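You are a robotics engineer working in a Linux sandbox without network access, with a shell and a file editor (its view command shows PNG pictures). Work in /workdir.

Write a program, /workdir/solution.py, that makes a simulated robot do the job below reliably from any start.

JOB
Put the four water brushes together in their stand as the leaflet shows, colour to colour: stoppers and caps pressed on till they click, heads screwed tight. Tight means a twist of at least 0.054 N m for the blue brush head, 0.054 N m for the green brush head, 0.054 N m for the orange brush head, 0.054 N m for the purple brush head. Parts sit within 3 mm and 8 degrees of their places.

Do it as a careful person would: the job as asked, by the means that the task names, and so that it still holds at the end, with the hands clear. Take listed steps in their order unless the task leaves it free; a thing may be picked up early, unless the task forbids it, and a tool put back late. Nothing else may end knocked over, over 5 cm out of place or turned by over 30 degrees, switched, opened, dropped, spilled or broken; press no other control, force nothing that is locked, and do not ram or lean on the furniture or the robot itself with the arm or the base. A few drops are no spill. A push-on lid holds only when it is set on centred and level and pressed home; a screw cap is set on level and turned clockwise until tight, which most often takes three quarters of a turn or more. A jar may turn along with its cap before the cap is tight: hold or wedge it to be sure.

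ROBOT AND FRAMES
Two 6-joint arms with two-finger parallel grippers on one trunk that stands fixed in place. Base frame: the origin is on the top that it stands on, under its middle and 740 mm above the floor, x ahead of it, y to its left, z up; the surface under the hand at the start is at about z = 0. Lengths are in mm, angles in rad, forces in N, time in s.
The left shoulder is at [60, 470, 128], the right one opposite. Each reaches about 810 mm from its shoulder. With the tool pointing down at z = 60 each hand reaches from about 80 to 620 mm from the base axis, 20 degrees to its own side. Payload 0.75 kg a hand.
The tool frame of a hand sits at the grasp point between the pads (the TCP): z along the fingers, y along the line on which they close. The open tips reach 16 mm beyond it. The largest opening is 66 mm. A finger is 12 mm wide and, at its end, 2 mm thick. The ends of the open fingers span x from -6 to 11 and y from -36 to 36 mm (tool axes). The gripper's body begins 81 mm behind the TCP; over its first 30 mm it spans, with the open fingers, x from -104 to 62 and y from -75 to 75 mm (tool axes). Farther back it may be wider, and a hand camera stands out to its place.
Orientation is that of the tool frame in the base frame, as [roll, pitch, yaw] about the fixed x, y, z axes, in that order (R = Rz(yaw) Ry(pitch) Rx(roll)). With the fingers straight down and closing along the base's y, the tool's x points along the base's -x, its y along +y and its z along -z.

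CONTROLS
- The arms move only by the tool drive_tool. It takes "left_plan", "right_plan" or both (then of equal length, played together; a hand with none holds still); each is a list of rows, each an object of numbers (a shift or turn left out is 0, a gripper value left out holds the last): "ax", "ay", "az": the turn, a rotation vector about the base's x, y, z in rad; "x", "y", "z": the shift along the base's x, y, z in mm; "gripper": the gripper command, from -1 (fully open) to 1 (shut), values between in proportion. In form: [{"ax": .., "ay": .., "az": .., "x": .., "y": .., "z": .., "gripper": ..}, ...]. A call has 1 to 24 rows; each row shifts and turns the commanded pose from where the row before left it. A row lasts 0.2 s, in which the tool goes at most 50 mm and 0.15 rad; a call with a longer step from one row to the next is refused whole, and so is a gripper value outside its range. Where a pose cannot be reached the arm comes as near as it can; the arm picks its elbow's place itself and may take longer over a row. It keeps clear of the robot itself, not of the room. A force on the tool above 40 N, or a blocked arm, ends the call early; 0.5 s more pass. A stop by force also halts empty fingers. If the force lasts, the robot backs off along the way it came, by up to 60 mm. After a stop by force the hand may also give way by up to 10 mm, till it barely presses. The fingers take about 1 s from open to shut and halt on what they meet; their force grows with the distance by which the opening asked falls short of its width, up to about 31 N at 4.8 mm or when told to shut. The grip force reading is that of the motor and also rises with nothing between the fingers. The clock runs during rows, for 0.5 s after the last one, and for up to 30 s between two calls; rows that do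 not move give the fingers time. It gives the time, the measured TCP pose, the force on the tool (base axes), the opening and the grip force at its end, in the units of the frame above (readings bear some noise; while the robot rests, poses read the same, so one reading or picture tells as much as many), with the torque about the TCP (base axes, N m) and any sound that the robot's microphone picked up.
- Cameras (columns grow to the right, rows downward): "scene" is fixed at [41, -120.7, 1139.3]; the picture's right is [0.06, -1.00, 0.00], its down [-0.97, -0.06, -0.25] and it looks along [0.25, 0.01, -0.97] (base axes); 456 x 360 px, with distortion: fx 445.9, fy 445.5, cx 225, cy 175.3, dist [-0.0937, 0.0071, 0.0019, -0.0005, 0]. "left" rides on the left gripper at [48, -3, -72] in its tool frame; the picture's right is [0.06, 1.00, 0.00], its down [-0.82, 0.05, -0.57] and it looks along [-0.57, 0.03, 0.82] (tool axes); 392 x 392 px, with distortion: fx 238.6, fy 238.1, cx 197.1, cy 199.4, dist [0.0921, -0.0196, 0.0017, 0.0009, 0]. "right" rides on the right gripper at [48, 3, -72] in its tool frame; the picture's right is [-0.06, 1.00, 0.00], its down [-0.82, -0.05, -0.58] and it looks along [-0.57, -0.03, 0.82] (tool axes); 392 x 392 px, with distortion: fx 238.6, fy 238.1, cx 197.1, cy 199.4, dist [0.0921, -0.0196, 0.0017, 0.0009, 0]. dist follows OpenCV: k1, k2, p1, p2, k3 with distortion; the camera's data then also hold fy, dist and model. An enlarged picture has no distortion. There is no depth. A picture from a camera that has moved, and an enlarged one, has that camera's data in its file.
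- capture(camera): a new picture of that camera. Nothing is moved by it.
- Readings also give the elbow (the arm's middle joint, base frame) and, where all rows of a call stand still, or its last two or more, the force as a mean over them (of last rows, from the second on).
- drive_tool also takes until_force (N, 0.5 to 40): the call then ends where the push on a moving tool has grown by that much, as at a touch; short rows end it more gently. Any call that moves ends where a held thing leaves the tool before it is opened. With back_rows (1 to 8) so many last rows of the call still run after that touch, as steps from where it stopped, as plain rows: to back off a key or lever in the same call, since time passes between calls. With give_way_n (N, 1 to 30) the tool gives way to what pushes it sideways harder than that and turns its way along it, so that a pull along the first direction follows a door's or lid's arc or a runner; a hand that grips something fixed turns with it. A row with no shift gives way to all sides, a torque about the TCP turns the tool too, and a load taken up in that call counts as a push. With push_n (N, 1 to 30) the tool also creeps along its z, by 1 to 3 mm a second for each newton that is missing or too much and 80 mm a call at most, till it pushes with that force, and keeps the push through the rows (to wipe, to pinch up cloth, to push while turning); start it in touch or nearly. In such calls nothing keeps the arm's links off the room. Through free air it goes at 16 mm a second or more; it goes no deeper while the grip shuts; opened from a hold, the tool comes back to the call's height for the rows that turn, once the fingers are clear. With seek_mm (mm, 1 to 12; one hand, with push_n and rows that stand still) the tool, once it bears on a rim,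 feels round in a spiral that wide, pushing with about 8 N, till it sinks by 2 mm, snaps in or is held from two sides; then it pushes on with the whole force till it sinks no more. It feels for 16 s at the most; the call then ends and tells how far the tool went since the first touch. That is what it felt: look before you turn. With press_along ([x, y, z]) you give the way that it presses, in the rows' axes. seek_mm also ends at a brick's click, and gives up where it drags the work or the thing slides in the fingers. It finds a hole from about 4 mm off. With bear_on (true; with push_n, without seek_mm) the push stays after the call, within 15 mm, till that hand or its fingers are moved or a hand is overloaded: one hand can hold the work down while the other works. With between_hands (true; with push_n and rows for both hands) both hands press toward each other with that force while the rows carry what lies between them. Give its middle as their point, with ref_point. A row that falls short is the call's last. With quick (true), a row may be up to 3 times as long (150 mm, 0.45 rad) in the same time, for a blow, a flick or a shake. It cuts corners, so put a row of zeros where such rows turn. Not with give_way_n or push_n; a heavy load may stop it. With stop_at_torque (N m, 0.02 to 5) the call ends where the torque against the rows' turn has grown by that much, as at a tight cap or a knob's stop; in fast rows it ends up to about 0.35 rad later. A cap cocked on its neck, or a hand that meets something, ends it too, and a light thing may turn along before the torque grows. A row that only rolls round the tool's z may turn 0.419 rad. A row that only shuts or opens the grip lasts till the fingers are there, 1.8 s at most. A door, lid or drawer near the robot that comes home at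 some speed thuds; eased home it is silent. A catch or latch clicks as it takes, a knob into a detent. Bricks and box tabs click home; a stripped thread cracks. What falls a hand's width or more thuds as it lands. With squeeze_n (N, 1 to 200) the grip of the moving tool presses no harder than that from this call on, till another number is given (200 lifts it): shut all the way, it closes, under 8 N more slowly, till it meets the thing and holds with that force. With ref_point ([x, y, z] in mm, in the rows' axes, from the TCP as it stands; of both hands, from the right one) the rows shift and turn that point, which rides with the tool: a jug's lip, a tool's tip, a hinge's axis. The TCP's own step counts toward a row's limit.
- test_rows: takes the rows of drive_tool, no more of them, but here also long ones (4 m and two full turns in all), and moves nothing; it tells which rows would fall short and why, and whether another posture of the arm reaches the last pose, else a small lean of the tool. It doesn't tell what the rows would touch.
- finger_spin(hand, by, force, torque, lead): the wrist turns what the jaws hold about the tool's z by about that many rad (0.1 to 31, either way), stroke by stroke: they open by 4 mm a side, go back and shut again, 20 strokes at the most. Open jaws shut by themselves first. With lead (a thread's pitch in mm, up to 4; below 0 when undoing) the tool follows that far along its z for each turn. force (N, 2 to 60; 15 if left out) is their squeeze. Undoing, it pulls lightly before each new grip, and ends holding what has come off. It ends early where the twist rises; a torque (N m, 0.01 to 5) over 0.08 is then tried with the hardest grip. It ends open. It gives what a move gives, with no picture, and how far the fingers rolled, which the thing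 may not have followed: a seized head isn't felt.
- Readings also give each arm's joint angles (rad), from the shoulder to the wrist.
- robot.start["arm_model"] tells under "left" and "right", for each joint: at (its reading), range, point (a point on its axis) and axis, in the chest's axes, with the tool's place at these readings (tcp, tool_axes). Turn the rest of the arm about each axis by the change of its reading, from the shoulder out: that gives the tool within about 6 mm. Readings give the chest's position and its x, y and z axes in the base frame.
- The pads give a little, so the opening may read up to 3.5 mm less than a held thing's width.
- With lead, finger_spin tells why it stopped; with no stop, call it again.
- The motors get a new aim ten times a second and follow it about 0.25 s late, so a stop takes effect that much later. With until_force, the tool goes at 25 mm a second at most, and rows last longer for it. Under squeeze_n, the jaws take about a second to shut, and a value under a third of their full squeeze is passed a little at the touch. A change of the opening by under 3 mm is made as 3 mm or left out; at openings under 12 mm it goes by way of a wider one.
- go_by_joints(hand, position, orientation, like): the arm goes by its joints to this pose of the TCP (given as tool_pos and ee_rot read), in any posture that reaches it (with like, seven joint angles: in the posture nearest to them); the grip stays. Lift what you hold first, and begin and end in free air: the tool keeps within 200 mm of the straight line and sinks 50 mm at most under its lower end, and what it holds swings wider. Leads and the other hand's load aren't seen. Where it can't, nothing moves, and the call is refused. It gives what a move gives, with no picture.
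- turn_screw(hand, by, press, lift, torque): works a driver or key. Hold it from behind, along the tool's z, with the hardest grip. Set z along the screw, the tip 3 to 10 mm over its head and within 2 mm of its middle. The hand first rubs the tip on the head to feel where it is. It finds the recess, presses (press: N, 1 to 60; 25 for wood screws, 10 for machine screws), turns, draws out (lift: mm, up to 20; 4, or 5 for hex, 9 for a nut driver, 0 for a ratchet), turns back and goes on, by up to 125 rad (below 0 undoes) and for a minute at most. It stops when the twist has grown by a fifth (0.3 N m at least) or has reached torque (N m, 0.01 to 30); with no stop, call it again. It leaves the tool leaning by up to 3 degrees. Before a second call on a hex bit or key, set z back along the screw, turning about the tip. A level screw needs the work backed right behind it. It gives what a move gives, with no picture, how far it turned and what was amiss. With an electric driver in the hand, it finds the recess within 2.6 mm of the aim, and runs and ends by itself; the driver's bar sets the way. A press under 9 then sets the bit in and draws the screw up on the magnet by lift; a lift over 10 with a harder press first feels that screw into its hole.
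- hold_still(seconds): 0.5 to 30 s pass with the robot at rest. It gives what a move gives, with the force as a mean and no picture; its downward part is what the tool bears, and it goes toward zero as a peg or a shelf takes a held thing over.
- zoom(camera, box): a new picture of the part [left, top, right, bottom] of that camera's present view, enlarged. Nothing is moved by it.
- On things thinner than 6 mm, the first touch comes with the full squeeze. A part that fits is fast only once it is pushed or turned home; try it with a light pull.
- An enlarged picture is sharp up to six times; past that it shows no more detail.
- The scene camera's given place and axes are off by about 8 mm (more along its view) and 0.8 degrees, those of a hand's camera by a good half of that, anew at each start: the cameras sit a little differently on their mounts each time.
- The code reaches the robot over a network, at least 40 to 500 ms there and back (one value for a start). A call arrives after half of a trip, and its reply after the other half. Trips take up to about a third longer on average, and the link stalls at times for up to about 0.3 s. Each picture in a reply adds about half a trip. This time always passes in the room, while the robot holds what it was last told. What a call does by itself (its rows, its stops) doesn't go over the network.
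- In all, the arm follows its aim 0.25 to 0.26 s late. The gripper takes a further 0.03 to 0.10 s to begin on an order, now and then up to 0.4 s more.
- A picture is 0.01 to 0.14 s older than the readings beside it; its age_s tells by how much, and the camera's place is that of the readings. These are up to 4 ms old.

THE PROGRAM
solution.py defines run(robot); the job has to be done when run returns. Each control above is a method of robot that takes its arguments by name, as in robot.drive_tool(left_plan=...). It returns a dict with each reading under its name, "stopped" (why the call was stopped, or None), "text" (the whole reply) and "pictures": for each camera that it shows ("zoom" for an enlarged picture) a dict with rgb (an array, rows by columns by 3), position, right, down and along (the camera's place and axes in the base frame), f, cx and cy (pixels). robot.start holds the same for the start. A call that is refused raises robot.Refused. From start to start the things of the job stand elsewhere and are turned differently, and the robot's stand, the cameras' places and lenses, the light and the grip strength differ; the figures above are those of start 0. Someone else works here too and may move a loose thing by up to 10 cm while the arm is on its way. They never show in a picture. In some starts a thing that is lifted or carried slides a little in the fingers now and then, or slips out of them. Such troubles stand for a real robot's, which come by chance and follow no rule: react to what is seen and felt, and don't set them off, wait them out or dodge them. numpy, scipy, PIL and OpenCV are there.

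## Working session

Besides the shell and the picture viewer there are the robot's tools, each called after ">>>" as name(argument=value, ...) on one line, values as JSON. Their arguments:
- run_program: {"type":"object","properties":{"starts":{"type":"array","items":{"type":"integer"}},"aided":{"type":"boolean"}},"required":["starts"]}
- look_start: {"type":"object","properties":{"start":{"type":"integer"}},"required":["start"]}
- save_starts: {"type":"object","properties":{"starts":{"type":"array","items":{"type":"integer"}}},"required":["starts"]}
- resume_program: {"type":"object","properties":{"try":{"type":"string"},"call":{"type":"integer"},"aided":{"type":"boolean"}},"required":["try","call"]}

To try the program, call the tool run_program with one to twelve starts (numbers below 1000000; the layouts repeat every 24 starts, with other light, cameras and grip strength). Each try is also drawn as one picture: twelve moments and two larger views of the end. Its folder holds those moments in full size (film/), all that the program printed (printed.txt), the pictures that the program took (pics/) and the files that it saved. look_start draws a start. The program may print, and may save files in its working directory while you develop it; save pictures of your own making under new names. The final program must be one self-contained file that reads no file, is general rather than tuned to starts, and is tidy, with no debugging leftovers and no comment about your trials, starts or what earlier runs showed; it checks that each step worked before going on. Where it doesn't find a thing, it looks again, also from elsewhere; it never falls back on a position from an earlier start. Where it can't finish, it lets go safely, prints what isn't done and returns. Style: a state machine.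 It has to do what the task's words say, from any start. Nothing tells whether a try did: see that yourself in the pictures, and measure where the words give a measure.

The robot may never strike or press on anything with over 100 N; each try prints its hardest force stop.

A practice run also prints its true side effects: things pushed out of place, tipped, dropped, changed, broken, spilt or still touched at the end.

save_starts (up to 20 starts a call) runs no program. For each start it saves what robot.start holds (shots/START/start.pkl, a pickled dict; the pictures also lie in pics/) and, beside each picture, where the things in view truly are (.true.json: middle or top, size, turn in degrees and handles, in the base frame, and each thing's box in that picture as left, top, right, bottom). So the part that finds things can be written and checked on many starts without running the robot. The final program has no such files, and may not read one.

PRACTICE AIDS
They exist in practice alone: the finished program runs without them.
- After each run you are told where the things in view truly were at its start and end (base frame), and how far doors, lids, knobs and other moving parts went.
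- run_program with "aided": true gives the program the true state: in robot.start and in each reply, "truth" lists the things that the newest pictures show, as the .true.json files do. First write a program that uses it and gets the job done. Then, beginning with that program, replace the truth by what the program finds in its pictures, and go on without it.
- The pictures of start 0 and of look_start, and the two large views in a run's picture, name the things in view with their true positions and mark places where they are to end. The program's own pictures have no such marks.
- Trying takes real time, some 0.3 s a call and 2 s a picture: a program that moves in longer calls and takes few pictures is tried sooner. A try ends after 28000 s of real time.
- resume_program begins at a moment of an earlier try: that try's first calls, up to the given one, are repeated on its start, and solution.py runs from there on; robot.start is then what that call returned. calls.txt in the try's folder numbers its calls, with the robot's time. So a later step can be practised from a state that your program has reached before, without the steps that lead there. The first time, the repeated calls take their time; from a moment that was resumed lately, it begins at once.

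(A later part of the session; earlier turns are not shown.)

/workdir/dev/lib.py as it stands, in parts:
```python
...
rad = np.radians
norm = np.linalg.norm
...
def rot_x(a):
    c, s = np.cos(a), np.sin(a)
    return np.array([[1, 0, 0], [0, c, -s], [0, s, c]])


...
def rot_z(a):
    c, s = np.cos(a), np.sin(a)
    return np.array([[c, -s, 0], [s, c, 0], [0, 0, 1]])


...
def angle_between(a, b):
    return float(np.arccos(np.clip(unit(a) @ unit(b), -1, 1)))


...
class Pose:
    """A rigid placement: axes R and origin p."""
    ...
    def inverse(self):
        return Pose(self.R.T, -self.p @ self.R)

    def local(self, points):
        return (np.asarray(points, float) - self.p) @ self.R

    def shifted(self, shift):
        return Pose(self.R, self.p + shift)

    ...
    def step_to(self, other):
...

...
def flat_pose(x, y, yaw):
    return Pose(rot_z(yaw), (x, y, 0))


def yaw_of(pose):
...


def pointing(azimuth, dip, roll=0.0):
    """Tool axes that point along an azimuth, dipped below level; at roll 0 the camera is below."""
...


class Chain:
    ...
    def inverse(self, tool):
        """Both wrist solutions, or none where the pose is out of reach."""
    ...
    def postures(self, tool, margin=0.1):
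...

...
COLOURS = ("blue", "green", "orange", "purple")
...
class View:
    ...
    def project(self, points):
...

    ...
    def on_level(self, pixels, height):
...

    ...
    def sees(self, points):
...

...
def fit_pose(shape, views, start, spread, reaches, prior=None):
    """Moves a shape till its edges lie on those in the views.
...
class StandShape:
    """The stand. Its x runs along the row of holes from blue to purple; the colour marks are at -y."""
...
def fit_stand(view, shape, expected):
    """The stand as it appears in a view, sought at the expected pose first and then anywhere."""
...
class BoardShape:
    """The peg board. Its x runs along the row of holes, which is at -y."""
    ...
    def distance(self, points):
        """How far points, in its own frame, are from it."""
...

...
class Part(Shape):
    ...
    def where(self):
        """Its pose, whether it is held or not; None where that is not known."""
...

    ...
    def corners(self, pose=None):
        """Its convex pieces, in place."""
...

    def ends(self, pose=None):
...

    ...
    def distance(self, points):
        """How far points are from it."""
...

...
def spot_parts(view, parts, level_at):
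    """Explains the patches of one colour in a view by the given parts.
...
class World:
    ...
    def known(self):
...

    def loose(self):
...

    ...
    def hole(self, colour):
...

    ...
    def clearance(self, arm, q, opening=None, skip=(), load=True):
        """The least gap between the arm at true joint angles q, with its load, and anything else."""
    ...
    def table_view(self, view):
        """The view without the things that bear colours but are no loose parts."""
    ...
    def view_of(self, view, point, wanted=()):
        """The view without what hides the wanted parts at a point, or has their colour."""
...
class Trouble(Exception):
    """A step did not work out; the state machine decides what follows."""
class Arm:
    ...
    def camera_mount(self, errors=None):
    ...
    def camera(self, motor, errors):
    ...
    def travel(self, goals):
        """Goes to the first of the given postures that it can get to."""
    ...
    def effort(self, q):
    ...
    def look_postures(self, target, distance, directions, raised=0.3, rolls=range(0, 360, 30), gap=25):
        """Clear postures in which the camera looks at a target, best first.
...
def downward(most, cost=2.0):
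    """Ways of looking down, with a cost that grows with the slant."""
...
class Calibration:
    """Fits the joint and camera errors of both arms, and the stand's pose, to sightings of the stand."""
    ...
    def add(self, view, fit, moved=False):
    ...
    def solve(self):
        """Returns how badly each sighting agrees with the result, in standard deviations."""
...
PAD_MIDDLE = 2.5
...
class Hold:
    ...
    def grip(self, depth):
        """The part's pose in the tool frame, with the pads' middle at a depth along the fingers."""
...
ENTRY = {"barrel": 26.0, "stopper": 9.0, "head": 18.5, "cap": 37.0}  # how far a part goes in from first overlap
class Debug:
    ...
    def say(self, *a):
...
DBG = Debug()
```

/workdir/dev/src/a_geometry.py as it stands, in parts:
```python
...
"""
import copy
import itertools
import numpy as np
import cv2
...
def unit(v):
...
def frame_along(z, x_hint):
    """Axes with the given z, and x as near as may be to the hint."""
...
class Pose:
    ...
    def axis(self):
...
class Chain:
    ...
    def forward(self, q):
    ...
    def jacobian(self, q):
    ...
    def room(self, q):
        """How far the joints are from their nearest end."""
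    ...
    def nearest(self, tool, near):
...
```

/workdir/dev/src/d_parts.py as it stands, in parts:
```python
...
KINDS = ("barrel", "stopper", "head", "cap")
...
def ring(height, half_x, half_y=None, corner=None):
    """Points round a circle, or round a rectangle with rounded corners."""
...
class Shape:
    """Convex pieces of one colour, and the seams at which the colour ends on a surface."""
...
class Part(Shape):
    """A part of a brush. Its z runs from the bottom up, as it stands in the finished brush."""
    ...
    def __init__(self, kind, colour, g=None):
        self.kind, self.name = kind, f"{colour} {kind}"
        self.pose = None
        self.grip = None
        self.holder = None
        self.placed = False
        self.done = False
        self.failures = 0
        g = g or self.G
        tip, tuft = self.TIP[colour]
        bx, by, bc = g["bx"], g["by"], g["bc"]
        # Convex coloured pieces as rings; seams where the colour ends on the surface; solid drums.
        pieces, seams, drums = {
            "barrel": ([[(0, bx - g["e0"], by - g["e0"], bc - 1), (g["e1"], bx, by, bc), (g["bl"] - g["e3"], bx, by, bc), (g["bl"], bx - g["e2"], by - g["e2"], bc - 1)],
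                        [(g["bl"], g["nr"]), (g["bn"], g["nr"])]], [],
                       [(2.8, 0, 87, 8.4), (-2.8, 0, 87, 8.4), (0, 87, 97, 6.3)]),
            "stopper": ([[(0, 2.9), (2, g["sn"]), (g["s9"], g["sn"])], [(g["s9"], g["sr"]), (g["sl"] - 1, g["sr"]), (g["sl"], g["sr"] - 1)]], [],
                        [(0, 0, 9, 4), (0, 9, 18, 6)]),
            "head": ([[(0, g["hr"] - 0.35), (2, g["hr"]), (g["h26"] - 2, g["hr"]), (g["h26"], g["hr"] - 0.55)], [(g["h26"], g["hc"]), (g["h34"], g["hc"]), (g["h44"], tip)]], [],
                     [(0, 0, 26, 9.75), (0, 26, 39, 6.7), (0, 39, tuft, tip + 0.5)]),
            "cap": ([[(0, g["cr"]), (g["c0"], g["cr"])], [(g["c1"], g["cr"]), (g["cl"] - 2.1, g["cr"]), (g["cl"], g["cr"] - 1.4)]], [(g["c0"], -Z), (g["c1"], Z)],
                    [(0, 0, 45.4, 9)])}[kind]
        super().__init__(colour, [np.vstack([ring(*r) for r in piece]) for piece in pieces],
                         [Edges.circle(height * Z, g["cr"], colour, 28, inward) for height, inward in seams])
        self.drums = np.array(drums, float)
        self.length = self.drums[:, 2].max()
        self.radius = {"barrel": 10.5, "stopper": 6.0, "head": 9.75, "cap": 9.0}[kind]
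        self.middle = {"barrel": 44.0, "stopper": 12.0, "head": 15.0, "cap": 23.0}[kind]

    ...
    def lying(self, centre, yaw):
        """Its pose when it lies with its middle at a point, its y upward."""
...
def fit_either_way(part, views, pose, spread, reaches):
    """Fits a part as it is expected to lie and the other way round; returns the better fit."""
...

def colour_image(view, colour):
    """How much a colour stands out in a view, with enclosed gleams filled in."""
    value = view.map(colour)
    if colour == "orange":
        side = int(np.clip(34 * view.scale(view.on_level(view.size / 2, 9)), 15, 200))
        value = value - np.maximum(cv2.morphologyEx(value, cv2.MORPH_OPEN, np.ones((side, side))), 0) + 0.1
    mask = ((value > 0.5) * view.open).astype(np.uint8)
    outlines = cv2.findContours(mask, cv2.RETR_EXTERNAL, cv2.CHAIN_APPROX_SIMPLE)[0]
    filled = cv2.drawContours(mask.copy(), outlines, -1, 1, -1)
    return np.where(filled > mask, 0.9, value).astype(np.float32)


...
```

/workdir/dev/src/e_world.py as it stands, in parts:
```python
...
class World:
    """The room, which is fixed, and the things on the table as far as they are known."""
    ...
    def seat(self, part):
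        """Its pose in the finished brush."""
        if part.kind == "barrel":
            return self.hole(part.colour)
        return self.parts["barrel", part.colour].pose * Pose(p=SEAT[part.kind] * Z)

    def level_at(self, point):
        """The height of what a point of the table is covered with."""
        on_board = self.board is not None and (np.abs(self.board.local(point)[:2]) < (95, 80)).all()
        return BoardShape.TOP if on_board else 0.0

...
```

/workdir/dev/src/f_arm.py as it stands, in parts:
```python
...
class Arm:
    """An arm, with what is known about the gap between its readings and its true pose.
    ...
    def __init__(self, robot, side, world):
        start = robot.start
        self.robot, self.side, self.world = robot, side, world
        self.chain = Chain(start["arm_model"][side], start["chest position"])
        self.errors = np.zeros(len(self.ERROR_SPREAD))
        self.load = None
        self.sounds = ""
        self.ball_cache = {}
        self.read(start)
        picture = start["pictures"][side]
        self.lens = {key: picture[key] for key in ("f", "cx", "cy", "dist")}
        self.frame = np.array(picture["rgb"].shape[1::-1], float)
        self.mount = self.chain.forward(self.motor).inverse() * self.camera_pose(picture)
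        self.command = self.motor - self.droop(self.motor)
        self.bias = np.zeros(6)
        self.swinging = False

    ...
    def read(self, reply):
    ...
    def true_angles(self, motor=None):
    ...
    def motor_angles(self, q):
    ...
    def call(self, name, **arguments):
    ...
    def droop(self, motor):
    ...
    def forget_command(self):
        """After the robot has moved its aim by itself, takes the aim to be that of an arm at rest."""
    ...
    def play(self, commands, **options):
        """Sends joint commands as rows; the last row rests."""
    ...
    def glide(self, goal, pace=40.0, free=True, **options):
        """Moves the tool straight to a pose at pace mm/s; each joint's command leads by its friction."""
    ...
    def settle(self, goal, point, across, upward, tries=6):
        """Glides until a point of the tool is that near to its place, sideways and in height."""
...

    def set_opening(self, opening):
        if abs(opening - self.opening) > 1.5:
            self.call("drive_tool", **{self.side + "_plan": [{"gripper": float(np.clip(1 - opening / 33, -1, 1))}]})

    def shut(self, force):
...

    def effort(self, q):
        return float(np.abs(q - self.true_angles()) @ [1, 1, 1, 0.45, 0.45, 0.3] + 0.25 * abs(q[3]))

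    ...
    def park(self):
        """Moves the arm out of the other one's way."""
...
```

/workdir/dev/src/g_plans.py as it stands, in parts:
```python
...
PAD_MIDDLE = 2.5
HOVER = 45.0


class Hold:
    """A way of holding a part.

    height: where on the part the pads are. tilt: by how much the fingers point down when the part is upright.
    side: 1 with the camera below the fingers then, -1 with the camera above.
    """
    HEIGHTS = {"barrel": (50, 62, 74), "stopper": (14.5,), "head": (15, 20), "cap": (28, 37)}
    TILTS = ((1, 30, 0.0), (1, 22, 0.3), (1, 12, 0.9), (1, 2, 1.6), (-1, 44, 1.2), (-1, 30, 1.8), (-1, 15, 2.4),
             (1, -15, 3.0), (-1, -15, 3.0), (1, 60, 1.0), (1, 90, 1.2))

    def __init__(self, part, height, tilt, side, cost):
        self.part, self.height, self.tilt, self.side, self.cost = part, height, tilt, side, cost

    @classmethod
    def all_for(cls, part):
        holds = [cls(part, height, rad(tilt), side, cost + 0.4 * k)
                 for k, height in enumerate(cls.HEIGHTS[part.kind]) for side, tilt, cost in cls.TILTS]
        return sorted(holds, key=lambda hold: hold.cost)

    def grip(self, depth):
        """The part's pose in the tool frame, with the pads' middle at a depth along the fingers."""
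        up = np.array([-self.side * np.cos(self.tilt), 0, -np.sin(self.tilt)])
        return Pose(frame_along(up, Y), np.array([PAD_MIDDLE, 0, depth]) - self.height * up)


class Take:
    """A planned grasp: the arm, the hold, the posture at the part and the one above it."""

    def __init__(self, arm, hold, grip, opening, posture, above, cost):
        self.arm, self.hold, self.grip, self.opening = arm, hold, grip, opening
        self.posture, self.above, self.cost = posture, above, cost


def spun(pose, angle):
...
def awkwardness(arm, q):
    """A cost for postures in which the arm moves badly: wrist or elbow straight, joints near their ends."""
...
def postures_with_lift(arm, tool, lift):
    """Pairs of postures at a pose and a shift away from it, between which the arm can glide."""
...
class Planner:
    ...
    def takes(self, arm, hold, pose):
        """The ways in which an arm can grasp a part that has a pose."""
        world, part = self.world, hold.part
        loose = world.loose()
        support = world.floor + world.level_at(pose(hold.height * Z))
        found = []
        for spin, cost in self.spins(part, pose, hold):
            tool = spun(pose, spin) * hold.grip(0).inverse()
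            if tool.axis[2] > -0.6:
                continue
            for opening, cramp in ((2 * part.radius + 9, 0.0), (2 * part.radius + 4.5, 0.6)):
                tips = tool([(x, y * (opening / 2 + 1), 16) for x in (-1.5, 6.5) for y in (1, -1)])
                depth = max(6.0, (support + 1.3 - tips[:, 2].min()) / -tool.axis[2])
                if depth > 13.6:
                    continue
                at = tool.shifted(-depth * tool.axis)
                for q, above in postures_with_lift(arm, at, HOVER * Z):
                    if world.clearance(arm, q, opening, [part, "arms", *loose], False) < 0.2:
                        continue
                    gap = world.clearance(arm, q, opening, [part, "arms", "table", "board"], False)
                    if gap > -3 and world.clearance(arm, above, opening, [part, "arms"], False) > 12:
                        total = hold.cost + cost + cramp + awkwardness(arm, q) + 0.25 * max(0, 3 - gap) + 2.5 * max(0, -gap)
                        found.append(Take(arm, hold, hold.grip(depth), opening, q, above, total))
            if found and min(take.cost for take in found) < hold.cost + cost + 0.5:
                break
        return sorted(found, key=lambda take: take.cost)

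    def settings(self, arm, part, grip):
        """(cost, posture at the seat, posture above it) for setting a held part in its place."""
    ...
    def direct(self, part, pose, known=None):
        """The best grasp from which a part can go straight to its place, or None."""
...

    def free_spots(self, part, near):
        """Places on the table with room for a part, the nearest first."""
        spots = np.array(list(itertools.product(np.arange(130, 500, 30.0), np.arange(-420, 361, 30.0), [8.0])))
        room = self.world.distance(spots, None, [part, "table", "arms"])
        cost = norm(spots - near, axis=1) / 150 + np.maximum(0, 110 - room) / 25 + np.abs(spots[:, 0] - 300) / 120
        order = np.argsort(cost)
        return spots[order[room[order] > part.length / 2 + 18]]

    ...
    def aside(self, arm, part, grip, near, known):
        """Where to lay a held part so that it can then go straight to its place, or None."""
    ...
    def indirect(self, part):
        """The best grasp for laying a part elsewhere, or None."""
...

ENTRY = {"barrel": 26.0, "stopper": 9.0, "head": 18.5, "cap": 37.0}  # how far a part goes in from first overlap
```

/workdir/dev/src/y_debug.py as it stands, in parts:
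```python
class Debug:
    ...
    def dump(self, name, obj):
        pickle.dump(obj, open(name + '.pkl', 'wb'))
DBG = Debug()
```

```bash
cd /workdir/dev && cat > src/h_eyes.py <<'EOF'


# ---------------------------------------------------------------- finding and measuring things

class Eyes:
    """Takes pictures with the hand cameras and keeps the world up to date with them."""
    STAND_LOOKS = ((0, 75, 260, 0), (45, 50, 220, 0), (-45, 50, 220, 0), (0, 40, 190, 0), (0, 70, 220, 90),
                   (30, 80, 220, 180), (-30, 70, 220, -90), (-20, 55, 230, 150), (20, 35, 240, 30))

    def __init__(self, world):
        self.world = world
        self.calibration = Calibration(world)
        self.leads = []

    def look_down(self, arm, target, distance, margin, directions=None):
        """A picture of a point's surroundings from above."""
        arm.visit(arm.look_postures(target, distance, directions or downward(0.6), 0.42))
        return arm.look(None if margin is None else target[None], margin)

    # -- the stand

    def spot_stand(self, arm):
        """A view that shows the stand, and its fit there."""
        world = self.world
        spots = [world.stand([0, 0, 46])] if world.stand else []
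        for spot in spots + [np.array([x, y, 46.0]) for y in (0, 150, -150, 300, -300) for x in (280, 400, 180)]:
            try:
                view = self.look_down(arm, spot, 340, None)
            except Trouble:
                continue
            fit = fit_stand(view, world.stand_shape, world.stand)
            if fit:
                return view, fit
        raise Trouble("the stand is not to be seen")

    def stand_postures(self, arm, azimuth, dip, distance, roll):
        """Clear postures in which the camera looks at the stand about as asked (in degrees), best first."""
        target, found = self.world.stand([0, -4, 40]), []
        radial = np.arctan2(*(target - arm.chain.shoulder)[1::-1])
        for a, d, r in itertools.product((0, -15, 15), (0, -8, 8), (0, -25, 25)):
            R = pointing(radial + rad(azimuth + a), rad(dip + d), rad(roll + r))
            tool = Pose(R @ rot_z(np.pi / 2) @ rot_x(-0.35), target - distance * R[:, 2]) * arm.camera_mount().inverse()
            found += [(abs(a) + abs(d) + abs(r) + 10 * arm.effort(q), q) for q in arm.chain.postures(tool, 0.15)]
        for _, q in sorted(found, key=lambda item: item[0]):
            if self.world.clearance(arm, q) > 20:
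                yield q

    def calibrate(self, arm):
        """Looks at the stand from many sides and fits the arm's errors to what it sees."""
        world, count = self.world, 0
        if world.stand is None:
            self.calibration.add(*self.spot_stand(arm))
            self.calibration.solve()
        for look in self.STAND_LOOKS:
            try:
                arm.visit(self.stand_postures(arm, *look))
            except Trouble:
                continue
            view = arm.look()
            fit = fit_stand(view, world.stand_shape, world.stand)
            if fit:
                self.calibration.add(view, fit)
                misfits = self.calibration.solve()
                count += 1
        if count < 5:
            raise Trouble("too few sightings of the stand")
        DBG.say("calibrated", arm.side, count, misfits, arm.errors * 1000, world.stand.p, np.degrees(yaw_of(world.stand)))  #DBG

    def locate_stand(self):
        """Finds the stand anew; the parts that stand in it go with it."""
        world = self.world
        arm = world.nearest_arm(world.stand.p)
        arm = arm.other if arm.load else arm
        views = []
        view, fit = self.spot_stand(arm)
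        world.move_stand(flat_pose(*view.on_level(view.project(fit.pose(46 * Z)), 46)[:2], yaw_of(fit.pose)))

    # -- loose parts

    def survey(self, offset=(0, 0, 0)):
        """Pictures of all the table."""
        views = []
        for arm, rows in zip(self.world.arms, ((290, 110), (-80, -260, -440))):
            for k, y in enumerate(rows):
                for x in (170, 335, 490)[::1 if k % 2 else -1]:
                    try:
                        views.append(self.look_down(arm, np.array([x, y, 10.0]) + offset, 340, 135))
                    except Trouble:
                        continue
        return views

    def note(self, views):
        """Brings the loose parts up to date; patches of colour that are not understood become leads."""
        world, sightings, fresh = self.world, [], []
        views = [world.table_view(view) for view in views]
        for view, colour in itertools.product(views, COLOURS):
            parts = [part for part in world.parts.values() if part.colour == colour and not (part.placed or part.holder)]
            if parts:
                sightings += [(fit.share * in_sight, part, world.rested(part, fit.pose, view.camera.p))
                              for part, fit, in_sight in spot_parts(view, parts, world.level_at)]

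        def there(others, part, pose, within):
            middle = part.centre(pose)[None]
            return [other for other in others if other.colour == part.colour and other.distance(middle)[0] < within]

        for part in world.loose():
            if any(view.sees(np.vstack(part.corners())[None]).all() for view in views):
                if not any(there([part], seen, pose, 12) for _, seen, pose in sightings):
                    DBG.say("gone:", part.name)  #DBG
                    part.pose = None
        for score, part, pose in sorted(sightings, key=lambda sighting: -sighting[0]):
            if score > 0.5 and part not in fresh and not there(fresh, part, pose, 2):
                for other in there(world.loose(), part, pose, -1):
                    other.pose = None
                part.pose = pose
                fresh.append(part)
            elif not there(world.loose(), part, pose, 8):
                self.leads.append((part.colour, part.centre(pose)))
        DBG.say("noted", [p.name for p in fresh] if len(fresh) < 6 else len(fresh), "unknown", [p.name for p in world.parts.values() if p.where() is None], "leads", len(self.leads))  #DBG

    def search(self, part, near):
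        """Looks for a part near a point, then wherever its colour was seen, then all over the table."""
        world = self.world

        def follow_leads():
            for _ in range(8):
                points = [point for colour, point in self.leads if colour == part.colour]
                if part.pose is not None or not points:
                    break
                point = points[-1]
                self.glance(point, 220, 70)
                self.leads = [lead for lead in self.leads if lead[0] != part.colour or norm(lead[1] - point) > 30]

        if near is not None:
            self.glance(near * [1, 1, 0], 340, 150)
        follow_leads()
        if part.pose is None:
            self.note(self.survey(np.array([-35, 70, 0]) * (-1) ** part.failures))
            follow_leads()
        if part.pose is None:
            raise Trouble(f"the {part.name} is not to be seen")

    def glance(self, point, distance, margin):
        """Notes what lies round a point, if an arm can look there."""
        try:
            self.note([self.look_down(self.world.nearest_arm(point), point, distance, margin)])
        except Trouble:
            pass

    def inspect(self, part):
        """Measures a loose part and its neighbours in two close views, which it returns."""
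        world = self.world
        arm, margin = world.nearest_arm(part.centre()), part.length / 2 + 28
        for _ in range(3):
            target = part.ends().mean(0)
            first = self.look_down(arm, target, 185, margin)
            self.note([first])
            if part.pose is None:
                raise Trouble(f"the {part.name} is not where it was")
            if norm(part.ends().mean(0) - target) < 22:
                break
        target = part.ends().mean(0)
        ways = [(way, cost + 0.5 * abs(way @ part.pose.axis)) for way, cost in downward(0.8, 0.5)
                if angle_between(way, target - first.camera.p) > 0.45]
        views = [first, self.look_down(arm, target, 185, margin, ways)]
        near = [other for other in world.loose() if other is part or other.distance(target[None])[0] < margin]
        for other in sorted(near, key=lambda other: other is part):
            fit = measure_part(other, [world.view_of(view, other.centre(), [other]) for view in views], world.level_at)
            DBG.say("measured", other.name, fit.share, fit.count, DBG.versus(other, fit.pose), fit.pose.axis)  #DBG
            if fit.share > 0.55 and fit.count > 30:
                other.pose = fit.pose
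            elif other is part:
                self.leads.append((part.colour, target))
                part.pose = None
                raise Trouble(f"the {part.name} does not look right")
        height = world.height_of(part, part.pose)
        DBG.say("height", height)  #DBG
        if abs(height) < 6:
            for other in near:
                other.pose = other.pose.shifted(-height * Z)
        return views

    def aim_at(self, arm, part, views):
        """A loose part's pose as the arm sees it from just above, with the help of earlier views."""
        view = arm.look(part.ends(), 14)
        views = [self.world.view_of(view, part.centre(), [part]) for view in views + [view]]
        start = fit_pose(part, views[:-1], part.pose, (4, 4, 4, 0.05, 0.05, 0.01), (3, 2, 1)).pose
        spread = np.diag([4.0, 4.0, 0.7]) ** 2
        spread = np.block([[start.R.T @ spread @ start.R, np.zeros((3, 3))], [np.zeros((3, 3)), 0.01 ** 2 * np.eye(3)]])
        fit = fit_pose(part, views[-1:], start, spread, (6, 4, 3, 2, 1, 1))
        DBG.say("aimed", part.name, fit.share, fit.count, fit.pose.p - start.p, start.p - part.pose.p)  #DBG
        if fit.share < 0.5 or fit.count < 20:
            raise Trouble(f"the {part.name} has moved")
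        return fit.pose

    # -- parts at the stand

    def watch(self, arm, part, away_from):
        """Brings an arm to where it sees a part's place from the side, at an angle to another line of sight."""
        world = self.world
        target = world.seat(part)(ENTRY[part.kind] * Z)
        others = [other for other in world.known() if other.placed and other.colour != part.colour]
        azimuth, found = np.arctan2(away_from[1], away_from[0]), []
        for angle, dip in itertools.product((-150, -130, -110, -90, -70, -50, 50, 70, 90, 110, 130, 150), (12, 25, 40)):
            way = pointing(azimuth + rad(angle), rad(dip))[:, 2]
            line = target - np.outer(np.arange(20, 200, 8), way)
            hidden = any(other.distance(line).min() < 12 for other in others)
            found.append((way, 3 * hidden + (abs(abs(angle) - 100) / 35) ** 2 + abs(dip - (32 if part.kind == "barrel" else 15)) / 25))
        arm.travel(itertools.chain.from_iterable(
            itertools.islice(arm.look_postures(target, distance, found, 0.42, gap=18), 2) for distance in (190, 250, 320)))

    def side_views(self, part, arms):
        """Views of a part and its place."""
        seat = self.world.seat(part)
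        points = np.vstack([part.ends(part.where() or seat), seat((ENTRY[part.kind] - 28) * Z)])
        return [arm.look(points, 45 if part.kind == "barrel" else 12) for arm in arms]

    def measure_place(self, part, views):
        """Brings the stand, or the brush on which a part is to go, up to date."""
        world = self.world
        below = world.below(part)
        target = world.seat(part)(ENTRY[part.kind] * Z)
        views = [world.view_of(view, target, below) for view in views]
        if not below:
            fit = fit_pose(world.stand_shape, views, world.stand, (2, 2, 0.5, 0.002, 0.002, 0.01), (4, 3, 2, 1))
            DBG.say("stand", fit.share, fit.count, world.stand.step_to(fit.pose) * [1, 1, 1, 57, 57, 57])  #DBG
            if fit.share < 0.5:
                raise Trouble("the stand has moved")
            return fit.pose * Pose(p=world.stand.local(world.hole(part.colour).p))
        barrel = below[0]
        fit = fit_pose(world.stack(below), views, barrel.pose, BRUSH_SPREAD, (4, 3, 2, 1, 0.7))
        DBG.say("stack", fit.share, fit.count, world.hole(part.colour).step_to(fit.pose) * [1, 1, 1, 57, 57, 57])  #DBG
        if fit.share < 0.5:
            raise Trouble("the stand has moved")
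        world.move_brush(part.colour, fit.pose)
        return world.seat(part)

    def measure_grip(self, part, views, wide):
        """Brings the pose of a held part in the fingers up to date."""
        views = [self.world.view_of(view, part.centre(part.where()), [part]) for view in views]
        hand, centre = part.holder.tool(), part.grip.local([PAD_MIDDLE, 0, 10])[2] * Z
        lever = np.eye(6)
        lever[:3, 3:] = np.cross(centre, np.eye(3)).T
        spread = lever @ np.diag([3, 2, 3, 0.04, 0.15, 0.02]) ** 2 @ lever.T
        fit = fit_pose(part, views, part.where(), spread, (6, 4, 3, 2, 1, 0.7) if wide else (2, 1, 0.7))
        DBG.say("grip", fit.share, fit.count, part.where().step_to(fit.pose) * [1, 1, 1, 57, 57, 57], "at", (hand.inverse() * fit.pose)(centre))  #DBG
        if fit.share < 0.5:
            raise Trouble(f"the {part.name} is not seen in the fingers")
        part.grip = hand.inverse() * fit.pose

    def measure_seating(self, part, views):
        """A set part's pose, or None if it is not near its place."""
        world = self.world
        seat = world.seat(part)
        views = [world.view_of(view, part.centre(seat), [part]) for view in views]
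        shape = world.stack([part], part)
        fits = [fit_pose(shape, views, seat.shifted(rise * Z), (2, 2, 5, 0.06, 0.06, 0.03), (3, 2, 1, 0.7)) for rise in (0, 4, 8, 13)]
        fit = max(fits, key=lambda fit: fit.share)
        DBG.say("seating", part.name, fit.share, fit.count, seat.step_to(fit.pose) * [1, 1, 1, 57, 57, 57])  #DBG
        return fit.pose if fit.share > 0.5 else None


BRUSH_SPREAD = (1.5, 1.5, 1.5, 0.02, 0.02, 0.04)
EOF
cat ../runs/010_start5/calls.txt | head -20; ls ../runs/010_start5; nproc; free -g
```

```text
1 2.6 s go_by_joints
2 4.0 s go_by_joints
3 6.0 s go_by_joints
4 7.2 s hold_still
5 7.5 s zoom
6 9.8 s go_by_joints
7 11.0 s hold_still
8 11.2 s zoom
9 13.9 s go_by_joints
10 15.1 s hold_still
11 15.3 s zoom
12 17.3 s go_by_joints
13 18.5 s hold_still
14 18.8 s zoom
15 20.9 s go_by_joints
16 22.1 s hold_still
17 22.3 s zoom
18 24.3 s go_by_joints
19 25.5 s hold_still
20 25.7 s zoom
cal.pkl
calls.txt
film
film.png
log.txt
pics
printed.txt
solution.py
v
2
               total        used        free      shared  buff/cache   available
Mem:               3           0           3           0           0           3
Swap:              0           0           0
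```

```bash
cd /workdir/dev && python3 - <<'EOF'
import re
def sub(path, old, new, n=1):
    s=open(path).read(); assert s.count(old)>=1, (path, old); open(path,'w').write(s.replace(old,new,n))
sub('src/a_geometry.py','import copy\n','import copy\nimport enum\n')
sub('src/e_world.py','''    def level_at(self, point):''','''    def nearest_arm(self, point):
        return min(self.arms, key=lambda arm: norm(point - arm.chain.shoulder))

    def stack(self, parts):
        """The shape of parts that stand on each other, in the frame of the lowest."""
        base = parts[0].pose.inverse()
        pieces = [(base * part.pose)(piece) for part in parts for piece in part.pieces]
        return Shape(parts[0].colour, pieces, parts[0].seams, StandShape.TOP + 2)

    def move_brush(self, colour, pose):
        """Gives a barrel a new pose; what sits on it goes along."""
        change = pose * self.parts["barrel", colour].pose.inverse()
        for part in self.known():
            if part.placed and part.colour == colour:
                part.pose = change * part.pose

    def move_stand(self, pose):
        change, self.stand = pose * self.stand.inverse(), pose
        for part in self.known():
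            if part.placed:
                part.pose = change * part.pose

    def height_of(self, part, pose):
        """How far a part's underside is above the table or the board."""
        rings = [pose(piece).reshape(-1, 40, 3) for piece in part.pieces]
        return min(ring[:, 2].min() - self.level_at(ring.mean(0)) for piece in rings for ring in piece)

    def rested(self, part, pose, eye):
        """A pose from a single view, moved along the line of sight till it is not below the ground."""
        sight = part.centre(pose) - eye
        return pose.shifted(sight * np.clip(-self.height_of(part, pose), 0, 8) / sight[2])

    def level_at(self, point):''')
sub('src/d_parts.py','''def colour_image(view, colour):''','''def measure_part(part, views, level_at):
    """Fits a loose part in several views, trying each way in which it may rest."""
    pose, centre = part.pose, part.centre()
    fits = [fit_either_way(part, views, pose, (5, 5, 5, 0.3, 0.3, 0.03), (5, 4, 3, 2, 1.5, 1))]
    if fits[0].share < 0.8:
        starts = [part.lying(centre, yaw) for yaw in rad(np.arange(0, 180, 30)) if part.kind == "stopper"]
        if part.kind == "barrel":
            starts.append(Pose(pose.R @ rot_z(np.pi / 2), pose.p))
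        fits += [fit_either_way(part, views, start, (5, 5, 5, 0.3, 0.3, 0.03), (4, 3, 2, 1.5, 1)) for start in starts]
    return max(fits, key=lambda fit: fit.share)


def colour_image(view, colour):''')
sub('src/f_arm.py','''    def effort(self, q):''','''    def visit(self, goals):
        """Travels after the other arm has made room."""
        self.other.park()
        return self.travel(goals)

    def effort(self, q):''')
sub('src/f_arm.py','''        self.load = None
''','''        self.other = None
        self.load = None
''')
sub('src/f_arm.py','''    def set_opening(self, opening):''','''    def push(self, goal, point, force):
        """Aims at a pose and, beyond it, as far as makes a point bear on what it touches with a force."""
        q = self.chain.nearest(goal, self.true_angles())
        if q is None:
            raise Trouble("a pose is out of reach")
        motor = self.motor_angles(q)
        torque = self.chain.jacobian(q).T @ np.r_[force, np.cross(point - goal.p, force)] / 1000
        command = motor - self.droop(motor) + self.GIVE * torque + np.tanh(torque / 0.5) * self.FRICTION
        steps = np.linspace(self.command, command, 7)[1:]
        return self.play([*steps, command])

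    def relax(self):
        """Takes the strain out of the joints."""
        self.play(np.linspace(self.command, self.motor - self.droop(self.motor), 3)[1:])

    def set_opening(self, opening):''')
sub('src/g_plans.py','"stopper": (14.5,)','"stopper": (16,)')
sub('src/g_plans.py','''ENTRY = {"barrel": 26.0,''','''ENTRY = {"barrel": 32.0,''')
sub('src/g_plans.py','''            if part.kind == "barrel":
                tool = tool.shifted(6 * Z)
            for q, above in postures_with_lift(arm, tool, (HOVER + ENTRY[part.kind]) * Z):''','''            rest = DROP * (part.kind == "barrel")
            for q, above in postures_with_lift(arm, tool.shifted(rest * Z), (ENTRY[part.kind] - rest + 35) * Z):''')
sub('src/g_plans.py','HOVER = 45.0\n','HOVER = 45.0\nDROP = 6.0\n')
sub('src/g_plans.py','''    def __init__(self, arm, hold, grip, opening, posture, above, cost):
        self.arm, self.hold, self.grip, self.opening = arm, hold, grip, opening''','''    def __init__(self, arm, hold, pose, grip, opening, posture, above, cost):
        self.arm, self.hold, self.pose, self.grip, self.opening = arm, hold, pose, grip, opening''')
sub('src/g_plans.py','Take(arm, hold, hold.grip(depth), opening','Take(arm, hold, spun(pose, spin), hold.grip(depth), opening')
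sub('src/g_plans.py','''    def free_spots(self, part, near):''','''    def from_above(self, part, height, leans):
        """(arm, posture, posture above) for bringing the tool down on a set part, the best first."""
        found = []
        for arm, lean, angle in itertools.product(self.world.arms, leans, rad(np.arange(0, 360, 30))):
            point = part.pose(height * Z)
            outward = unit((point - arm.chain.shoulder) * [1, 1, 0])
            tool = Pose(frame_along(np.tan(lean) * outward - part.pose.axis, X) @ rot_z(angle), point)
            for q, above in postures_with_lift(arm, tool, (part.length - height + 24) * Z):
                found.append((awkwardness(arm, above) + 8 * lean + 0.5 * abs(q[5]), arm, q, above))
        for _, arm, q, above in sorted(found, key=lambda item: item[0]):
            if self.world.clearance(arm, q, 28, ["arms", part, *self.world.below(part)]) > -2:
                yield arm, q, above

    def free_spots(self, part, near):''')
EOF
cat > src/z_job.py <<'EOF'


# ---------------------------------------------------------------- the state machine

State = enum.Enum("State", "CALIBRATE SURVEY CHOOSE FIND INSPECT TAKE LAY_ASIDE LINE_UP INSERT PRESS RELEASE "
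                           "CHECK PUSH_HOME SCREW RECOVER FINISH DONE")


class Job:
    """Each state is the method of the same name; it returns the next state or raises Trouble."""
    MOST_FAILURES = 8
    STAGES = {"barrel": (25.0, DROP), "stopper": (2.0,), "head": (11.0, 1.0), "cap": (14.0, 2.0)}

    def __init__(self, robot):
        self.robot = robot
        self.world = world = World()
        left, right = world.arms = [Arm(robot, side, world) for side in ("left", "right")]
        left.other, right.other = right, left
        self.eyes, self.planner = Eyes(world), Planner(world)
        self.part = self.arm = self.plan = self.seat = self.last_seen = None
        self.views = []
        self.setbacks = 0

    def run(self, state=State.CALIBRATE):
        while state is not State.DONE:
            DBG.state(self, state)  #DBG
            try:
                state = getattr(self, state.name.lower())()
            except (Trouble, self.robot.Refused) as trouble:
                DBG.say("TROUBLE:", trouble)  #DBG
                state = State.DONE if state is State.FINISH else State.RECOVER

    def calibrate(self):
        for arm in self.world.arms:
            arm.park()
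        for arm in self.world.arms:
            self.eyes.calibrate(arm)
        return State.SURVEY

    def survey(self):
        world = self.world
        views = self.eyes.survey()
        leaflet = world.leaflet_shape.find(views)
        world.leaflet = leaflet and leaflet.pose
        board = world.board_shape.find([world.table_view(view) for view in views])
        world.board = board and board.pose
        world.floor = 0.0
        self.eyes.note(views)
        return State.CHOOSE

    def choose(self):
        """Takes the parts kind by kind, as the leaflet does; one that gave trouble waits for the others."""
        world = self.world
        ready = [part for part in world.parts.values() if not part.done and part.failures < self.MOST_FAILURES
                 and all(lower.done for lower in world.below(part))]
        if not ready:
            return State.FINISH
        self.part = part = min(ready, key=lambda part: (KINDS.index(part.kind), not part.placed, part.failures // 2))
        if part.placed:
            return State.CHECK
        return State.FIND if part.pose is None else State.INSPECT

    def find(self):
        self.eyes.search(self.part, self.part.last_seen)
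        return State.INSPECT

    def inspect(self):
        part = self.part
        part.last_seen = part.centre()
        self.views = self.eyes.inspect(part)
        self.plan = self.planner.direct(part, part.pose)
        if self.plan is None or self.plan.total > 4.5:
            self.plan = self.planner.indirect(part) or self.plan
        if self.plan is None:
            raise Trouble(f"no grasp fits the {part.name}")
        p = self.plan; DBG.say("plan", p.arm.side, p.hold.side, np.degrees(p.hold.tilt), p.hold.height, p.opening, p.cost, getattr(p, "total", None), p.grip(p.hold.height * Z), p.posture)  #DBG
        return State.TAKE

    def take(self):
        part, plan = self.part, self.plan
        self.arm = arm = plan.arm
        part.pose = plan.pose
        arm.set_opening(plan.opening)
        arm.visit([plan.above])
        pose = self.eyes.aim_at(arm, part, self.views)
        goal, pads = pose * plan.grip.inverse(), plan.grip(plan.hold.height * Z)
        arm.settle(goal.shifted((2 * part.radius + 5) * Z), pads, 1.2, 3.0, 3)
        arm.glide(goal, 30)
        arm.settle(goal, pads, 1.5, 1.2, 2)
        arm.shut(200)
        DBG.say("shut", arm.opening, arm.reply[arm.side + "_finger_force"], goal(pads) - arm.tool()(pads), arm.force)  #DBG
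        grip = arm.tool().inverse() * pose
        lift = arm.tool().shifted(HOVER * Z)
        if abs(arm.opening + 1.5 - 2 * part.radius) > 3:
            arm.set_opening(plan.opening)
            arm.glide(lift)
            raise Trouble(f"the fingers missed the {part.name}")
        part.grip = plan.grip.shifted((grip(plan.hold.height * Z) - pads) * [1, 0, 1])
        part.pose, part.holder, arm.load = None, arm, part
        arm.relax()
        arm.glide(lift, 60)
        self.check_hold()
        return State.LINE_UP if self.planner.settings(arm, part, part.grip) else State.LAY_ASIDE

    def check_hold(self):
        arm, part = self.arm, self.part
        if arm.opening < 2 * part.radius - 5:
            part.last_seen = arm.tool().p
            part.holder = arm.load = None
            raise Trouble(f"the {part.name} slipped out")

    def lay_aside(self):
        """Lays the held part where, and as, a good grasp can reach it."""
        arm, part = self.arm, self.part
        laying = self.planner.aside(arm, part, part.grip, part.last_seen, {})
        if laying is None:
            raise Trouble(f"no place to lay the {part.name}")
        pose, _, above = laying
        arm.visit([above])
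        self.check_hold()
        goal = pose * part.grip.inverse()
        arm.glide(goal, 30, free=False)
        arm.relax()
        arm.set_opening(2 * part.radius + 8)
        part.pose, part.holder, arm.load = part.lying(part.centre(pose) * [1, 1, 0] + part.radius * Z, np.arctan2(*pose.axis[1::-1])), None, None
        arm.glide(goal.shifted(HOVER * Z), 60)
        return State.INSPECT

    def aim(self, height):
        """The tool's pose that puts the held part so high above its seat."""
        now = self.part.where()
        if self.part.kind == "barrel":
            R = max((spun(self.seat, a).R for a in (0, np.pi)), key=lambda R: R[:, 0] @ now.R[:, 0])
        else:
            R = frame_along(self.seat.axis, now.R[:, 0])
        return Pose(R, self.seat(height * Z)) * self.part.grip.inverse()

    def line_up(self):
        """Brings the held part over its seat, by what both cameras see of the two."""
        arm, part, eyes = self.arm, self.part, self.eyes
        arm.visit(above for _, _, above in self.planner.settings(arm, part, part.grip))
        self.check_hold()
        self.seat = self.world.seat(part)
        eyes.watch(arm.other, part, self.seat.p - (arm.tool() * arm.camera_mount()).p)
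        height = ENTRY[part.kind] + 12
        arm.glide(self.aim(height))
        for k in range(5):
            views = eyes.side_views(part, (arm, arm.other))
            eyes.measure_grip(part, views, k == 0)
            self.seat = eyes.measure_place(part, views)
            height = ENTRY[part.kind] + 4
            goal = self.aim(height)
            miss = goal(part.grip.p) - arm.tool()(part.grip.p)
            slant = angle_between(part.where().axis, self.seat.axis)
            DBG.say("miss", miss, np.degrees(slant))  #DBG
            if norm(miss[:2]) > 3 or slant > rad(3):
                arm.glide(self.aim(height + 6))
                continue
            arm.settle(goal, part.grip.p, 0.5, 2.0)
            DBG.say("settled", goal(part.grip.p) - arm.tool()(part.grip.p), DBG.miss[-1][0])  #DBG
            return State.INSERT
        raise Trouble(f"the {part.name} does not line up")

    def insert(self):
        arm, part = self.arm, self.part
        for height in self.STAGES[part.kind]:
            arm.glide(self.aim(height), 20, free=False)
            DBG.say("stage", height, self.seat.local(part.where().p), arm.force, arm.sounds, arm.opening)  #DBG
        return State.PRESS if part.kind in ("stopper", "cap") else State.RELEASE

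    def press(self):
        arm, part = self.arm, self.part
        arm.sounds = ""
        goal = self.aim(0)
        for force in (8, 15, 22, 29):
            arm.push(goal, self.seat.p, -force * self.seat.axis)
            DBG.say("press", force, self.seat.step_to(part.where())[:3], np.degrees(angle_between(self.seat.axis, part.where().axis)), arm.force, arm.sounds, arm.opening)  #DBG
            arm.other.look(part.ends(self.seat), 20)  #DBG
            if "click" in arm.sounds:
                part.clicked = True
                break
        return State.RELEASE

    def release(self):
        arm, part = self.arm, self.part
        arm.relax()
        arm.set_opening(2 * part.radius + 9)
        part.pose, part.placed, part.holder, arm.load = self.seat, True, None, None
        tool = arm.tool()
        arm.glide(tool.shifted(-32 * tool.axis + 6 * Z), 50)
        return State.CHECK

    def check(self):
        arm, part, world = self.arm, self.part, self.world
        views = self.eyes.side_views(part, (arm, arm.other))
        if part.kind != "barrel":
            self.eyes.measure_place(part, views)
        pose = self.eyes.measure_seating(part, views)
        if pose is None:
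            part.last_seen, part.pose, part.placed = world.seat(part).p, None, False
            raise Trouble(f"the {part.name} is not in its place")
        part.pose = pose
        world.stand_shape.filled.add(part.colour)
        DBG.say("truth", DBG.versus(part, pose))  #DBG
        if part.kind == "head" and not part.clicked:
            return State.SCREW
        part.done = True
        return State.CHOOSE

    def push_home(self):
        return State.CHECK

    def screw(self):
        part = self.part
        for arm, q, above in self.planner.from_above(part, 17, rad([0, 2, 4])):
            break
        else:
            raise Trouble(f"the {part.name} is out of reach")
        self.arm = arm
        arm.set_opening(30)
        arm.visit([above])
        goal = arm.chain.forward(q)
        self.eyes.watch(arm.other, part, part.pose.p - (arm.tool() * arm.camera_mount()).p)
        arm.settle(goal.shifted(40 * Z), 0 * Z, 1.0, 3.0, 3)
        arm.glide(goal, 30)
        arm.settle(goal, 0 * Z, 0.6, 1.5)
        arm.other.look(part.ends(), 30)  #DBG
        reply = arm.call("finger_spin", hand=arm.side, by=14, force=15, torque=0.08, lead=2.0)
        DBG.say("spin", {k: v for k, v in reply.items() if k not in ("pictures", "text", "truth") and not k.startswith(arm.other.side)})  #DBG
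        arm.other.look(part.ends(), 30)  #DBG
        arm.forget_command()
        arm.glide(arm.tool().shifted(70 * Z), 50)
        part.clicked = True
        return State.CHECK

    def recover(self):
        self.setbacks += 1
        if self.part is None or self.setbacks > 6:
            return State.FINISH
        self.part.failures += 1
        if self.part.holder:
            return State.LAY_ASIDE
        return State.CHOOSE

    def finish(self):
        for arm in self.world.arms:
            arm.park()
        left = [part.name for part in self.world.parts.values() if not part.done]
        print("Not done: " + ", ".join(left) if left else "All four brushes are put together.")
        return State.DONE


def run(robot):
    DBG.launch(robot); return  #DBG
    Job(robot).run()
EOF
python3 - <<'EOF'
def sub(path, old, new, n=1):
    s=open(path).read(); assert s.count(old)>=1, (path, old); open(path,'w').write(s.replace(old,new,n))
sub('/workdir/dev/src/d_parts.py','        self.failures = 0\n','        self.clicked = False\n        self.last_seen = None\n        self.failures = 0\n')
sub('/workdir/dev/src/h_eyes.py','shape = world.stack([part], part)','shape = Shape(part.colour, part.pieces, part.seams, StandShape.TOP + 2)')
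sub('/workdir/dev/src/y_debug.py','DBG = Debug()','''    def versus(self, part, pose):
        t = self.truth.get(part.colour + (' ' if part.kind == 'stopper' else ' brush ') + part.kind)
        return part.ends(pose).mean(0) - t['centre'] if t else part.ends(pose).mean(0)
    def state(self, job, state):
        self.tag = f"{state.name} {job.part.name if job.part else ''}"
        self.say('==', self.tag, f'(real {time.time() - self.t0:.0f} cpu {time.process_time():.0f})')
        os.makedirs('ck', exist_ok=True)
        class P(pickle.Pickler):
            def persistent_id(_, o):
                if o is job.robot: return 'robot'
                if isinstance(o, type) and globals().get(o.__name__) is o: return o.__name__
        for v in job.views: v.maps = {}
        P(open(f'ck/{self.calls:04d}_{state.name}.pkl', 'wb')).dump((job, state.name, self.calls, self.n, self.time, self.truth))
        if self.stop and self.stop(job, state): raise StopIteration
    @staticmethod
    def load(path, robot=None):
        class U(pickle.Unpickler):
            def persistent_load(_, name): return robot if name == 'robot' else globals()[name]
        job, state, DBG.calls, DBG.n, DBG.time, DBG.truth = U(open(path, 'rb')).load()
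        w = job.world; filled = w.stand_shape.filled; w.stand_shape = StandShape(); w.stand_shape.filled = filled; w.board_shape = BoardShape()
        for p in w.parts.values():
            new = Part(p.kind, p.colour)
            for k, v in vars(new).items():
                if k not in vars(p) or k in ('pieces', 'seams', 'drums', 'length', 'radius', 'middle'): setattr(p, k, v)
        for a in w.arms: a.ball_cache = {}
        return job, State[state]
    def launch(self, robot):
        self.stop = globals().get('STOP')
        if 'RESUME' in globals(): job, state = self.load(RESUME, robot)
        else: job, state = Job(robot), State.CALIBRATE
        try: globals().get('MAIN', Job.run)(job, state)
        except StopIteration: pass
        except Exception:
            import traceback; self.say('CRASH', traceback.format_exc()); raise
DBG = Debug()''')
EOF
cat > m_stop.py <<'EOF'
STOP = lambda job, state: job.part is not None and job.part.kind != 'barrel' or job.setbacks > 2
EOF
python3 build.py m_stop.py && echo ok
```

```text
ok
```

>>> run_program(starts=[0], aided=true)

```text
start 0: the program ran to its end; ended at 222 s after 143 calls; force stops 0; side effects: none; picture: runs/013_start0/film.png
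truly, at the start (base frame, mm): brush stand middle [312.0, 25.0, 23.0], turned -1.0 degrees; blue brush barrel middle [282.0, 168.0, 8.0], turned -90.0 degrees; green brush barrel middle [208.0, 265.0, 8.0], turned -130.0 degrees; orange brush barrel middle [345.0, 106.0, 8.0], turned -97.0 degrees; purple brush barrel middle [426.0, 211.0, 8.0], turned -68.0 degrees; blue stopper middle [200.0, -68.0, 6.0], turned 142.0 degrees; blue brush head middle [338.0, -76.0, 10.0], turned -114.0 degrees; blue brush cap middle [307.0, -162.0, 9.0], turned 107.0 degrees; green stopper middle [202.0, -127.0, 6.0], turned -152.0 degrees; green brush head middle [448.0, -136.0, 10.0], turned -72.0 degrees; green brush cap middle [288.0, -86.0, 9.0], turned -83.0 degrees; orange stopper middle [437.0, -189.0, 6.0], turned 47.0 degrees; orange brush head middle [397.0, -500.0, 8.0], turned -40.0 degrees; orange brush cap middle [348.0, -195.0, 9.0], turned -43.0 degrees; purple stopper middle [362.0, -472.0, 6.0], turned -12.0 degrees; purple brush head middle [246.0, -458.0, 8.0], turned -108.0 degrees
truly, at the end (base frame, mm): brush stand middle [312.0, 25.0, 23.0], turned -1.0 degrees; blue brush barrel middle [221.0, 32.0, 65.0], turned 179.0 degrees; green brush barrel middle [208.0, 265.0, 8.0], turned -130.0 degrees; orange brush barrel middle [345.0, 106.0, 8.0], turned -97.0 degrees; purple brush barrel middle [426.0, 211.0, 8.0], turned -68.0 degrees; blue stopper middle [200.0, -68.0, 6.0], turned 142.0 degrees; blue brush head middle [338.0, -76.0, 10.0], turned -114.0 degrees; blue brush cap middle [307.0, -162.0, 9.0], turned 107.0 degrees; green stopper middle [202.0, -127.0, 6.0], turned -152.0 degrees; green brush head middle [448.0, -136.0, 10.0], turned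 -72.0 degrees; green brush cap middle [288.0, -86.0, 9.0], turned -83.0 degrees; orange stopper middle [437.0, -189.0, 6.0], turned 47.0 degrees; orange brush head middle [397.0, -500.0, 8.0], turned -40.0 degrees; orange brush cap middle [348.0, -195.0, 9.0], turned -43.0 degrees; purple stopper middle [362.0, -472.0, 6.0], turned -12.0 degrees; purple brush head middle [246.0, -458.0, 8.0], turned -108.0 degrees
```

```bash
cd /workdir/runs/013_start0 && cut -c1-260 log.txt | head -120; cat printed.txt; tail -3 calls.txt
```

```text
[0s c0 v0] == CALIBRATE  (real 0 cpu 1)
[49s c33 v10] calibrated left 9 [0.95 0.25 1.27 1.43 1.25 0.95 0.66 0.38 1.41 1.11] [   -0.       3.14    -5.42    17.96    -9.54   -57.48    -0.02     0.64    -2.05    -3.1  -1715.43 -1128.46 -4428.3     -2.5      1.29     3.38] [312.    27.14   0.  ] -1.43
[96s c62 v19] calibrated right 9 [1.17 0.81 1.36 1.27 1.   0.84 0.67 0.39 1.92 1.24 0.93 1.18 2.07 1.15 1.18 0.86 1.25 2.25 1.33] [ -25.21    2.47    2.09   42.14   12.9   -22.81   -0.21    0.27   -4.1    -1.63 2519.65 3318.29  872.71    0.11    2.39    0.37] 
[96s c62 v19] == SURVEY  (real 68 cpu 6)
[160s c110 v34] noted 16 unknown [] leads 8
[160s c110 v34] == CHOOSE  (real 113 cpu 13)
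[160s c110 v34] == INSPECT blue barrel (real 113 cpu 13)
[172s c114 v35] noted ['blue barrel'] unknown [] leads 8
[177s c117 v36] measured green barrel 0.95 20 [ 4.07 -2.98  6.56] [ 0.77 -0.63  0.08]
[177s c117 v36] measured orange barrel 0.85 131 [ 1.92 -0.08  1.28] [ 0.99 -0.13 -0.03]
[177s c117 v36] measured blue barrel 0.86 242 [ 2.56 -0.14  2.12] [1. 0. 0.]
[177s c117 v36] height 2.44
[177s c117 v36] plan left 1 30.00 50 30.00 0.03 0.54 [ 2.5   0.   11.27] [0.74 0.53 1.63 0.34 1.4  0.62]
[177s c117 v36] == TAKE blue barrel (real 123 cpu 14)
[183s c121 v37] aimed blue barrel 0.89 136 [ 0.15 -0.47  0.44] [-0.   -0.    2.39]
[190s c124 v37] shut 20.00 31.20 [ 0.51  0.51 -0.48] [-0.56  0.83  3.17]
[194s c126 v37] == LINE_UP blue barrel (real 135 cpu 14)
[205s c133 v39] grip 0.74 124 [-0.12 -0.27 -0.36  1.05  0.05 -0.01] at [ 1.42 -0.08 12.61]
[205s c133 v39] stand 0.92 120 [ 0.03  0.31  1.18 -0.01  0.05 -0.09]
[205s c133 v39] miss [ 0.58  0.4  -6.82] 1.28
[208s c135 v39] settled [ 0.15 -0.15  0.87] 2
[208s c135 v39] == INSERT blue barrel (real 152 cpu 14)
[210s c136 v39] stage 25.00 [ 0.28 -0.24 25.73] [ 1.  -1.5  5.3]  20.00
[213s c137 v39] stage 6.00 [-0.51 -0.09  5.93] [ 1.1 -1.7  4.4]  20.00
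[213s c137 v39] == RELEASE blue barrel (real 157 cpu 14)
[218s c140 v39] == CHECK blue barrel (real 161 cpu 14)
[218s c142 v41] seating blue barrel 0.82 146 [-0.13  1.    3.46 -0.03 -0.24  1.5 ]
[218s c142 v41] truth [2.76 0.7  0.96]
[218s c142 v41] == CHOOSE blue barrel (real 163 cpu 14)
[218s c142 v41] == INSPECT green barrel (real 163 cpu 14)
[222s c143 v41] TROUBLE: no clear way
[222s c143 v41] == RECOVER green barrel (real 167 cpu 17)
[222s c143 v41] == CHOOSE green barrel (real 167 cpu 17)
[222s c143 v41] == INSPECT green barrel (real 167 cpu 17)
[222s c143 v41] TROUBLE: no clear way
[222s c143 v41] == RECOVER green barrel (real 169 cpu 19)
[222s c143 v41] == CHOOSE green barrel (real 169 cpu 19)
[222s c143 v41] == INSPECT orange barrel (real 169 cpu 19)
[222s c143 v41] TROUBLE: no clear way
[222s c143 v41] == RECOVER orange barrel (real 171 cpu 21)
[222s c143 v41] == CHOOSE orange barrel (real 171 cpu 21)
141 218.2 s zoom
142 218.9 s zoom
143 221.8 s go_by_joints
```

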